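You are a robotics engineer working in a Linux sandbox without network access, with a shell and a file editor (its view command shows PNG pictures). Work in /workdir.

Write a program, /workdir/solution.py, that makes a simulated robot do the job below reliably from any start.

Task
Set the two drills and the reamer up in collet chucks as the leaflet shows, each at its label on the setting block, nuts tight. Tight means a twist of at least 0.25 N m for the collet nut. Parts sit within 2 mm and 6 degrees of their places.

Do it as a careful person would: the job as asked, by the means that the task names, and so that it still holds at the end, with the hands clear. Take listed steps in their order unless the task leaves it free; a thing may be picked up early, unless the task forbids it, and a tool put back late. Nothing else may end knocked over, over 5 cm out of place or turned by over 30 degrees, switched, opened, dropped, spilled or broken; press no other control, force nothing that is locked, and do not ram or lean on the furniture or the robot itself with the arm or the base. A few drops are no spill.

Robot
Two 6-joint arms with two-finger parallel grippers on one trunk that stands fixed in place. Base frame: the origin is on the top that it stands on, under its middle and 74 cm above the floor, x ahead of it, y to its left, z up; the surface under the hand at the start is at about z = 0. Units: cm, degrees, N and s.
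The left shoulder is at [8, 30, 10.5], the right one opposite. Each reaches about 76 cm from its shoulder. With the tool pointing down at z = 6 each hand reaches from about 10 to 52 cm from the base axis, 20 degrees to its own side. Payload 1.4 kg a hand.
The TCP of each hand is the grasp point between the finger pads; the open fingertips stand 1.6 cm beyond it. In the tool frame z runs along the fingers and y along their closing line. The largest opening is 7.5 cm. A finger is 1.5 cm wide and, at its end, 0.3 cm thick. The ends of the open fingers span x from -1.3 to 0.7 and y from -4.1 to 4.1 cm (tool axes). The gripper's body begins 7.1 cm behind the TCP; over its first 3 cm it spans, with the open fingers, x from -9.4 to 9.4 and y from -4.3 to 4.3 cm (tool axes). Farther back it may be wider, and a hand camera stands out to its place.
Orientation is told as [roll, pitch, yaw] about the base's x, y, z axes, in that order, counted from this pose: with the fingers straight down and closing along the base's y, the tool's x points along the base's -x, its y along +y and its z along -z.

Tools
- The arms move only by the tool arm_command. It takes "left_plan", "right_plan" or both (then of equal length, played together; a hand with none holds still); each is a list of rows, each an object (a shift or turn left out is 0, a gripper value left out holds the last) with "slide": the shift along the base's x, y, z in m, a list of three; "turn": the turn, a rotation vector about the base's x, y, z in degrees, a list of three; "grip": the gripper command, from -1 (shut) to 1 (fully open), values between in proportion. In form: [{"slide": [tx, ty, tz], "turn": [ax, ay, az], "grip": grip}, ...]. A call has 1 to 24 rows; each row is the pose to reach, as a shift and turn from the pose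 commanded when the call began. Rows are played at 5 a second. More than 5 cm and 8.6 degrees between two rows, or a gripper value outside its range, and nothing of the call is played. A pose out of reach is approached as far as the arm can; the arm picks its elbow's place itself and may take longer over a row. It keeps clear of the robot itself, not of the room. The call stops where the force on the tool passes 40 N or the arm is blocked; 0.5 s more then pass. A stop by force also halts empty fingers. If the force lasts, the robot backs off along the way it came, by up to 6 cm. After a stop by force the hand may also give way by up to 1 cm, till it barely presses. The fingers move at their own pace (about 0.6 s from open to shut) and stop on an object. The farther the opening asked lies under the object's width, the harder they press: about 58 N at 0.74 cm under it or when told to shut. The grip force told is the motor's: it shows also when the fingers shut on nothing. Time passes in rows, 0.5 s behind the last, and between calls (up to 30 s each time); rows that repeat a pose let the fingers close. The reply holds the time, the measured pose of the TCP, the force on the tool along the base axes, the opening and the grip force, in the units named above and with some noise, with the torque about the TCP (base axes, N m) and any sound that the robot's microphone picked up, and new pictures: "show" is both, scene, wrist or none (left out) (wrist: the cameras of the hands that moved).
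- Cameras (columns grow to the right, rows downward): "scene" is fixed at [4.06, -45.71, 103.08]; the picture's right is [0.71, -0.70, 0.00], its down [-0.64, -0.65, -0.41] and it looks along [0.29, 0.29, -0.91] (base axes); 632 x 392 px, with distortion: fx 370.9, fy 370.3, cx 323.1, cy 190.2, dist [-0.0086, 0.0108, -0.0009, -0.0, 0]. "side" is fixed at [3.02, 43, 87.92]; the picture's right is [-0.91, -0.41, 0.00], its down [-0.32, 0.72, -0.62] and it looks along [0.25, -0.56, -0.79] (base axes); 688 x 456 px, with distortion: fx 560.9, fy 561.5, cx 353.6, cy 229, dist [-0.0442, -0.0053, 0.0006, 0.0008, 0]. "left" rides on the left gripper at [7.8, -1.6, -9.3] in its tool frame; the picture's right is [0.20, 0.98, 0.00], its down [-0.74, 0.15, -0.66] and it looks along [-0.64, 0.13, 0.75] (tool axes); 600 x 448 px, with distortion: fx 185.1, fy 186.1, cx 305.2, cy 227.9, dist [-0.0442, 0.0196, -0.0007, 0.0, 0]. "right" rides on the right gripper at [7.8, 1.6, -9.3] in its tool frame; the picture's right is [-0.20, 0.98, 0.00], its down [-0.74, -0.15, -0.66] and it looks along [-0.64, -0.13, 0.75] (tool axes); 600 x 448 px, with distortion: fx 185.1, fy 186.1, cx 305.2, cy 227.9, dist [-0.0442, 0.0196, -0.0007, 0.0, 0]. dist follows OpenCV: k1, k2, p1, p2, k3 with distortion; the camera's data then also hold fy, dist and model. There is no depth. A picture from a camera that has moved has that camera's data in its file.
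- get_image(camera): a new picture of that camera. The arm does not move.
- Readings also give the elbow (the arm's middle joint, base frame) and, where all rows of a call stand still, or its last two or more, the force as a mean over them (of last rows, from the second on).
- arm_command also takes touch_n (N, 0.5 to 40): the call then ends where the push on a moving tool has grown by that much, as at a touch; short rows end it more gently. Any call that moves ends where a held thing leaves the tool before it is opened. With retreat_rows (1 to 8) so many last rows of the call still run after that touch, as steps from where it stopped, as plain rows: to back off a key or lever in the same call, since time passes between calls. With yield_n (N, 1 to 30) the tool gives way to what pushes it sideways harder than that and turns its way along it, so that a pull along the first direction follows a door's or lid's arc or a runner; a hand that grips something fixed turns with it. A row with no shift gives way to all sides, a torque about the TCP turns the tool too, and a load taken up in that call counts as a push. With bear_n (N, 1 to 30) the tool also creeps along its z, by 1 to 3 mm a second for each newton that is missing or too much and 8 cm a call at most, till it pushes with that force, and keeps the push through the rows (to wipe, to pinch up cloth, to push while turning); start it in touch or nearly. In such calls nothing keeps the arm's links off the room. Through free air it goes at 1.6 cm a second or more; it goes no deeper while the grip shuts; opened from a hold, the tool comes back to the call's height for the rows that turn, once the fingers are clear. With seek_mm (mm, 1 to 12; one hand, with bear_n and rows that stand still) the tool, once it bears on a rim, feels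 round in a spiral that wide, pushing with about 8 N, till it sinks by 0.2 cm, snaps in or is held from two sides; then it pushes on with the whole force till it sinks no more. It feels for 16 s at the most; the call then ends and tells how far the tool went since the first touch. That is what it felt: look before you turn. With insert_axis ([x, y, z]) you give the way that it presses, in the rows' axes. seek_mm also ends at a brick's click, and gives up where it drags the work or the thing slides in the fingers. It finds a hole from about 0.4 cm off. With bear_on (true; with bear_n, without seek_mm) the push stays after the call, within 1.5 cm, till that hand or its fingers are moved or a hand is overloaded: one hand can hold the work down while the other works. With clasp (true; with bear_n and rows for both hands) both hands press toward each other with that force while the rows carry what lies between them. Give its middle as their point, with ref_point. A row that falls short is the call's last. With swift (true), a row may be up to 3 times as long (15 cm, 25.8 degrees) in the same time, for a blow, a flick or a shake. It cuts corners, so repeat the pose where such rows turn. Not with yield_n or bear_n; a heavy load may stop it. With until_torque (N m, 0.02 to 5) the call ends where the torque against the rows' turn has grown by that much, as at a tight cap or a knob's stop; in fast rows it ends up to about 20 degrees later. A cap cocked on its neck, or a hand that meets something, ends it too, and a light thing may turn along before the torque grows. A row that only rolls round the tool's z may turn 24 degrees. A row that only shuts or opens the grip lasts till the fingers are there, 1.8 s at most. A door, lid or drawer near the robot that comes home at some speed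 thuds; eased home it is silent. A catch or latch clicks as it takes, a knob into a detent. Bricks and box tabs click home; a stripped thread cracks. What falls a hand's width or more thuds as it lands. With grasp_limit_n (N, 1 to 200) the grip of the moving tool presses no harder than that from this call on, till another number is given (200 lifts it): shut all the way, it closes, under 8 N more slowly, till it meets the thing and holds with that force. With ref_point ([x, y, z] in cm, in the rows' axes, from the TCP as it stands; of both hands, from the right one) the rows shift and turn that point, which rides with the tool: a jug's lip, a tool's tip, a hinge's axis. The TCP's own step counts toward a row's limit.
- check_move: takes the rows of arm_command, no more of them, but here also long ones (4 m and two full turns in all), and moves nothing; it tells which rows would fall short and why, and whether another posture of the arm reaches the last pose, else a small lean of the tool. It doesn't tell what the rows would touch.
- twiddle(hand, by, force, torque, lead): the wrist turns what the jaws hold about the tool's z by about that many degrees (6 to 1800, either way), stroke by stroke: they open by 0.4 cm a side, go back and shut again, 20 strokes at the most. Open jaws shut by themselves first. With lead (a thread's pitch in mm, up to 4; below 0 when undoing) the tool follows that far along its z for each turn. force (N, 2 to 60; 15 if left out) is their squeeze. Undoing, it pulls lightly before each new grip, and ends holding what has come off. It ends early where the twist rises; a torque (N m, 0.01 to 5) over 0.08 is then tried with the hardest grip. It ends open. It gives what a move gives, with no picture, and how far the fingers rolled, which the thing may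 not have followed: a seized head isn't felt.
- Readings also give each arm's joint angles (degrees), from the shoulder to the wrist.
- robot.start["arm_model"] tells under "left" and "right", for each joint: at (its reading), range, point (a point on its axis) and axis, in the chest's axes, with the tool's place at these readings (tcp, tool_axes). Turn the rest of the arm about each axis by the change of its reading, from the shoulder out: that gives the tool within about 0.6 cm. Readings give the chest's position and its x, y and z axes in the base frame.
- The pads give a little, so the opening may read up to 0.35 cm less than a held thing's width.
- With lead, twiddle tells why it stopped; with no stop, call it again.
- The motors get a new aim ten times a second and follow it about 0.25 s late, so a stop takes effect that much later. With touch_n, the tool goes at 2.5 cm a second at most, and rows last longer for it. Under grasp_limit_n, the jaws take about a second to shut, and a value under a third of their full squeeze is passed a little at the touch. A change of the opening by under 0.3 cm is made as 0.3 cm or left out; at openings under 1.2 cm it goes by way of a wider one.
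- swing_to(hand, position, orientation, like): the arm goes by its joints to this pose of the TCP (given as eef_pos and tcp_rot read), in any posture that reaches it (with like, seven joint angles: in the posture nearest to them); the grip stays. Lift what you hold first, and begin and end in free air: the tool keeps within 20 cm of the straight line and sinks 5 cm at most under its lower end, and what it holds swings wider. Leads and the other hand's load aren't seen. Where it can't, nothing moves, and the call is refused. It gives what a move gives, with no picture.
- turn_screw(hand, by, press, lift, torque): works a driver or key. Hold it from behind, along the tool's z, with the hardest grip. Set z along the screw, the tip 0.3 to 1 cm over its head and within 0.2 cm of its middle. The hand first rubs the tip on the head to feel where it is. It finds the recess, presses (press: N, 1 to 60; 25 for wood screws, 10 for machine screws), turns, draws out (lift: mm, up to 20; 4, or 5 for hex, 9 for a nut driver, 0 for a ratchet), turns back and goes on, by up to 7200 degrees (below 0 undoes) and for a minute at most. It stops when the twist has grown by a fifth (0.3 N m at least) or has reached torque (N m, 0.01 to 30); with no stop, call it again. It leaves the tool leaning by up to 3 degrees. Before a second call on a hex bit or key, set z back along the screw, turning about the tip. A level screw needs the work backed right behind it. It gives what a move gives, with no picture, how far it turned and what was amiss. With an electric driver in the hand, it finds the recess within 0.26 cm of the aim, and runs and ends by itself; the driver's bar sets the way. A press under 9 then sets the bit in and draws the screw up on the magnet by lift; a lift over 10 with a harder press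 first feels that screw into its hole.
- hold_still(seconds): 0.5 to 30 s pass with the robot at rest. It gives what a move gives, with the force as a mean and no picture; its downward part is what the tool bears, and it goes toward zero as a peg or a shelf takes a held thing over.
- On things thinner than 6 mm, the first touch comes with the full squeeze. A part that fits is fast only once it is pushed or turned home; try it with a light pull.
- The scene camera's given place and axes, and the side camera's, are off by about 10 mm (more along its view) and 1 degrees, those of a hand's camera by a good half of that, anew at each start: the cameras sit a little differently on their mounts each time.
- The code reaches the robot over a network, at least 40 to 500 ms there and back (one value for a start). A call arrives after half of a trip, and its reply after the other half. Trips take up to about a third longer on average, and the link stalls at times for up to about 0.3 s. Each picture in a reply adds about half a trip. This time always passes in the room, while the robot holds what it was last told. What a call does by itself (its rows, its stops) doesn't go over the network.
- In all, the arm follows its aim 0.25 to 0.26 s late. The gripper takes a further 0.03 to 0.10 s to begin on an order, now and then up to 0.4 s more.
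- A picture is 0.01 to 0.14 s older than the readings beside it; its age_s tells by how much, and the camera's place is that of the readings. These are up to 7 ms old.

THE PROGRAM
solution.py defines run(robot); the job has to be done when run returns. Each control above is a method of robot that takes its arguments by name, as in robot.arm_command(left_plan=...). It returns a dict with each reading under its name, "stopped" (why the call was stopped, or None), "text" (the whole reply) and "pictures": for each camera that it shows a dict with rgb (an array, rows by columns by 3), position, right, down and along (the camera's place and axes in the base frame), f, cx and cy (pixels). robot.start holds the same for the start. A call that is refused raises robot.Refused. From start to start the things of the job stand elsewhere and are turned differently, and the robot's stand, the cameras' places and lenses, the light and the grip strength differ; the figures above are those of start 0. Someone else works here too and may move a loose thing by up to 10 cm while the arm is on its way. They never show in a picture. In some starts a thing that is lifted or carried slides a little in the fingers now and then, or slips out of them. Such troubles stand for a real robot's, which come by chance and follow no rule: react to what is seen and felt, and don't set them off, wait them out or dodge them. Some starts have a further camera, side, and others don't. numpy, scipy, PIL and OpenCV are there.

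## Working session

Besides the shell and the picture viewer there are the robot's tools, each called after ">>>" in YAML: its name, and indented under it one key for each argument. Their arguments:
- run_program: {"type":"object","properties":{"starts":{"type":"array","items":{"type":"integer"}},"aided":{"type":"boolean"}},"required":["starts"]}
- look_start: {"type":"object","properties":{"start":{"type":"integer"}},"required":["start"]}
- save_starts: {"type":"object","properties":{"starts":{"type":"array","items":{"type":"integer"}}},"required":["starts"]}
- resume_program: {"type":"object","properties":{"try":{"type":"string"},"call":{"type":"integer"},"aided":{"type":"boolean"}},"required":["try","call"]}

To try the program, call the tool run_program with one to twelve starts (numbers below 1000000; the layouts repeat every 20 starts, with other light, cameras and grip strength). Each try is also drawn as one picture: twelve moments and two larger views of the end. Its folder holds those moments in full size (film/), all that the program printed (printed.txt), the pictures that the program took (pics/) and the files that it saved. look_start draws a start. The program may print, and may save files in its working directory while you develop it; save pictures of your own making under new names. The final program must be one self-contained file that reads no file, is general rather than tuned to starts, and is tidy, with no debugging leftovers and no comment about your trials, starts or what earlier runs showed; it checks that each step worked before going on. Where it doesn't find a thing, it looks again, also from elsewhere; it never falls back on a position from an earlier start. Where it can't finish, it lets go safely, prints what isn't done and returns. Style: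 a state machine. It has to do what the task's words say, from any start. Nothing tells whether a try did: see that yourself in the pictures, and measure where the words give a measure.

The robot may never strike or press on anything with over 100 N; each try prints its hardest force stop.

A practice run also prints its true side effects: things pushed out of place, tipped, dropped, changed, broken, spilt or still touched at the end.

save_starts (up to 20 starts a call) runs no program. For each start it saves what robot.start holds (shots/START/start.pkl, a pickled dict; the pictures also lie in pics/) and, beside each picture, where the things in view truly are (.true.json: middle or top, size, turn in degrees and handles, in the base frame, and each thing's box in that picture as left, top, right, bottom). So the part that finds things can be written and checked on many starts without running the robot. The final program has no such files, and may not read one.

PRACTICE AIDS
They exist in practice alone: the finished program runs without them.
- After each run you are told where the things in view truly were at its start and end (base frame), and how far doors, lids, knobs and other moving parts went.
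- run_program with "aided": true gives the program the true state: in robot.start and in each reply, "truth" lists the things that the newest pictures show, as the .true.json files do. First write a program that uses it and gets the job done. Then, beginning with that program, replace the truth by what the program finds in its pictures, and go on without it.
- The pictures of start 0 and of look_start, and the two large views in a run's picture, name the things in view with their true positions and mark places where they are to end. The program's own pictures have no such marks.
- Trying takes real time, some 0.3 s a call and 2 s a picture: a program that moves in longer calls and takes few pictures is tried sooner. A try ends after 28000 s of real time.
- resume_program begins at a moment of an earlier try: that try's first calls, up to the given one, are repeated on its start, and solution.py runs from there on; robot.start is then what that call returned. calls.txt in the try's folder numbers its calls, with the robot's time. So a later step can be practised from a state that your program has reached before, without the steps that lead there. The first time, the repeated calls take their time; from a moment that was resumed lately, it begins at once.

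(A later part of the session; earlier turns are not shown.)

View /workdir/v/c3008.png

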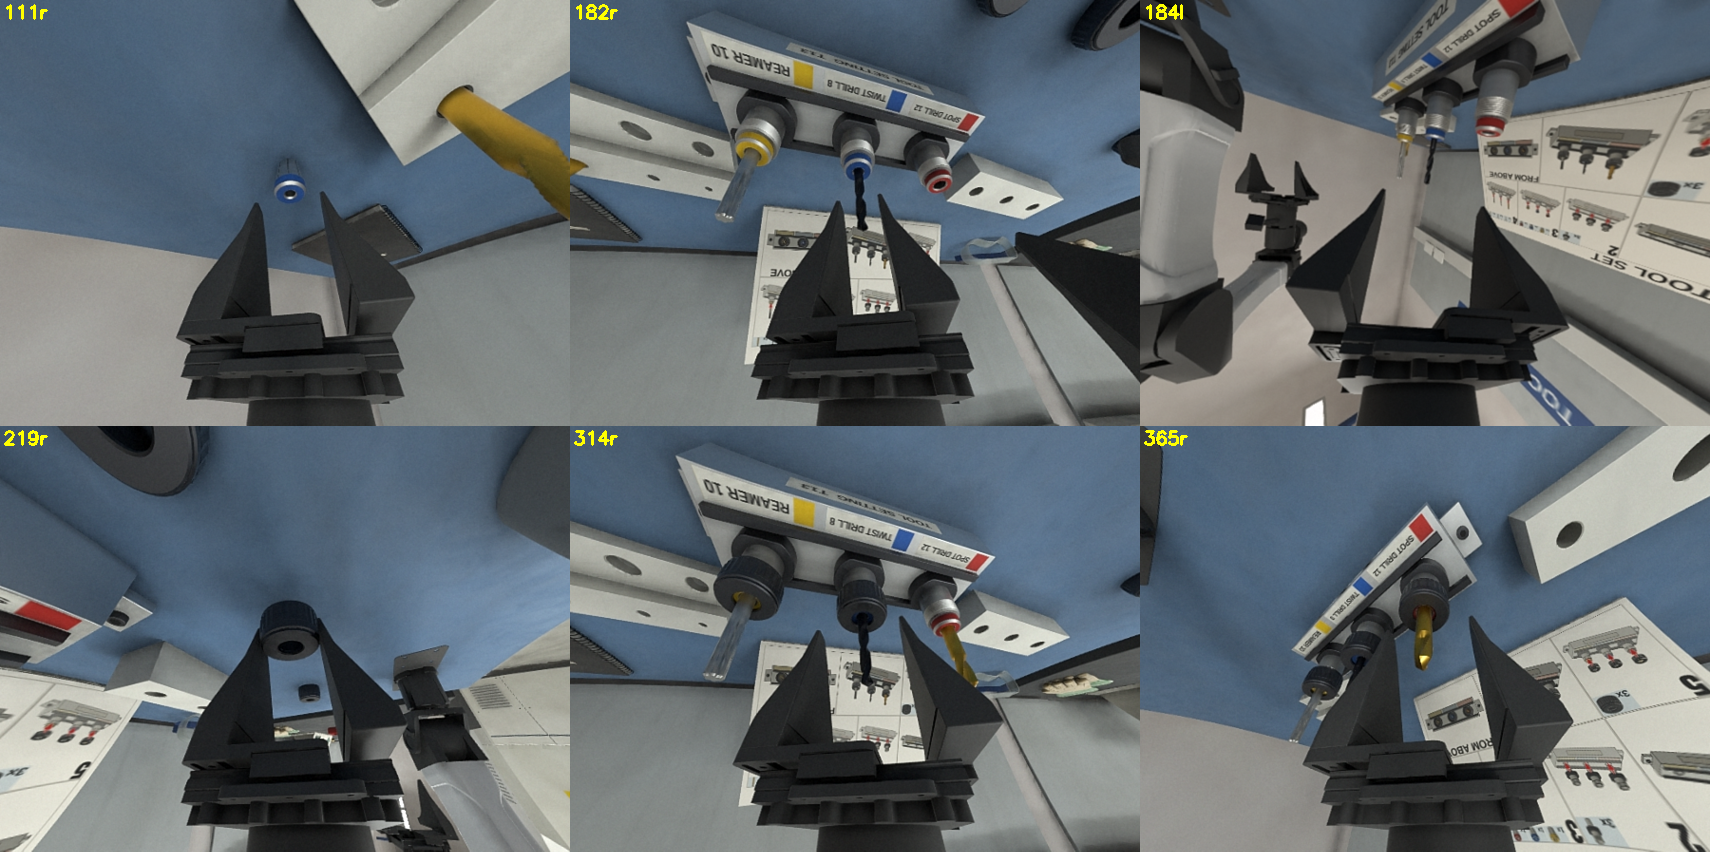

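View /workdir/v/ends038.png

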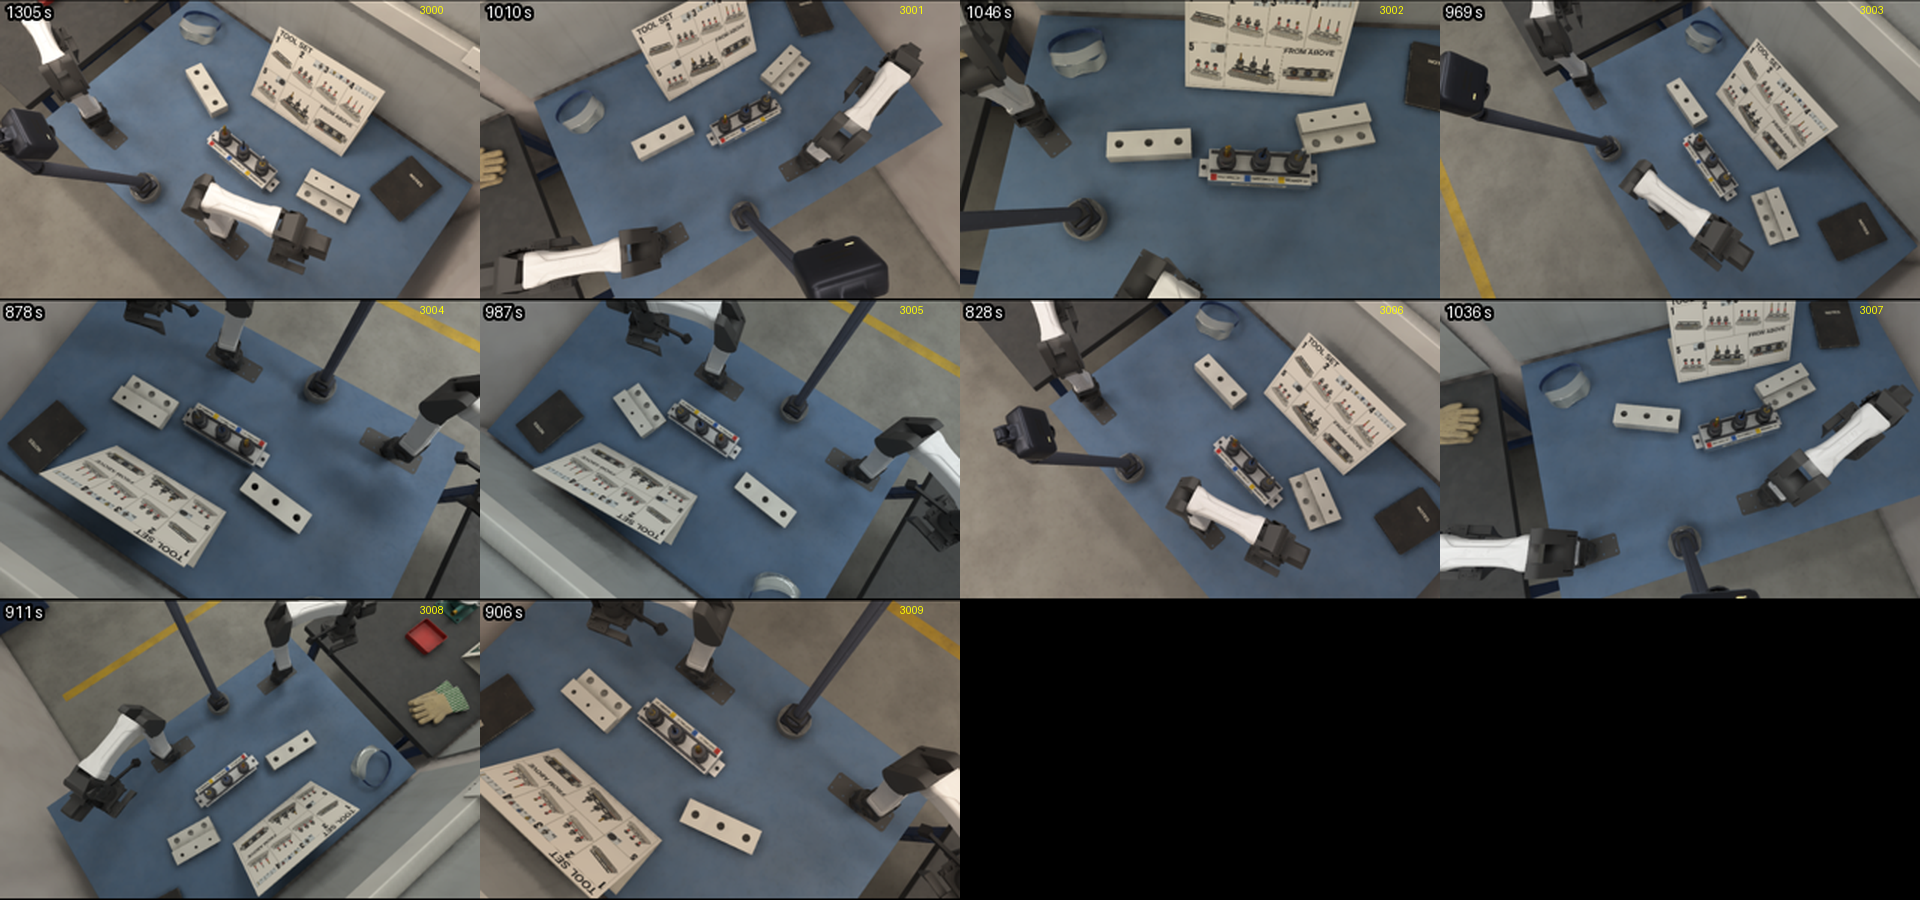

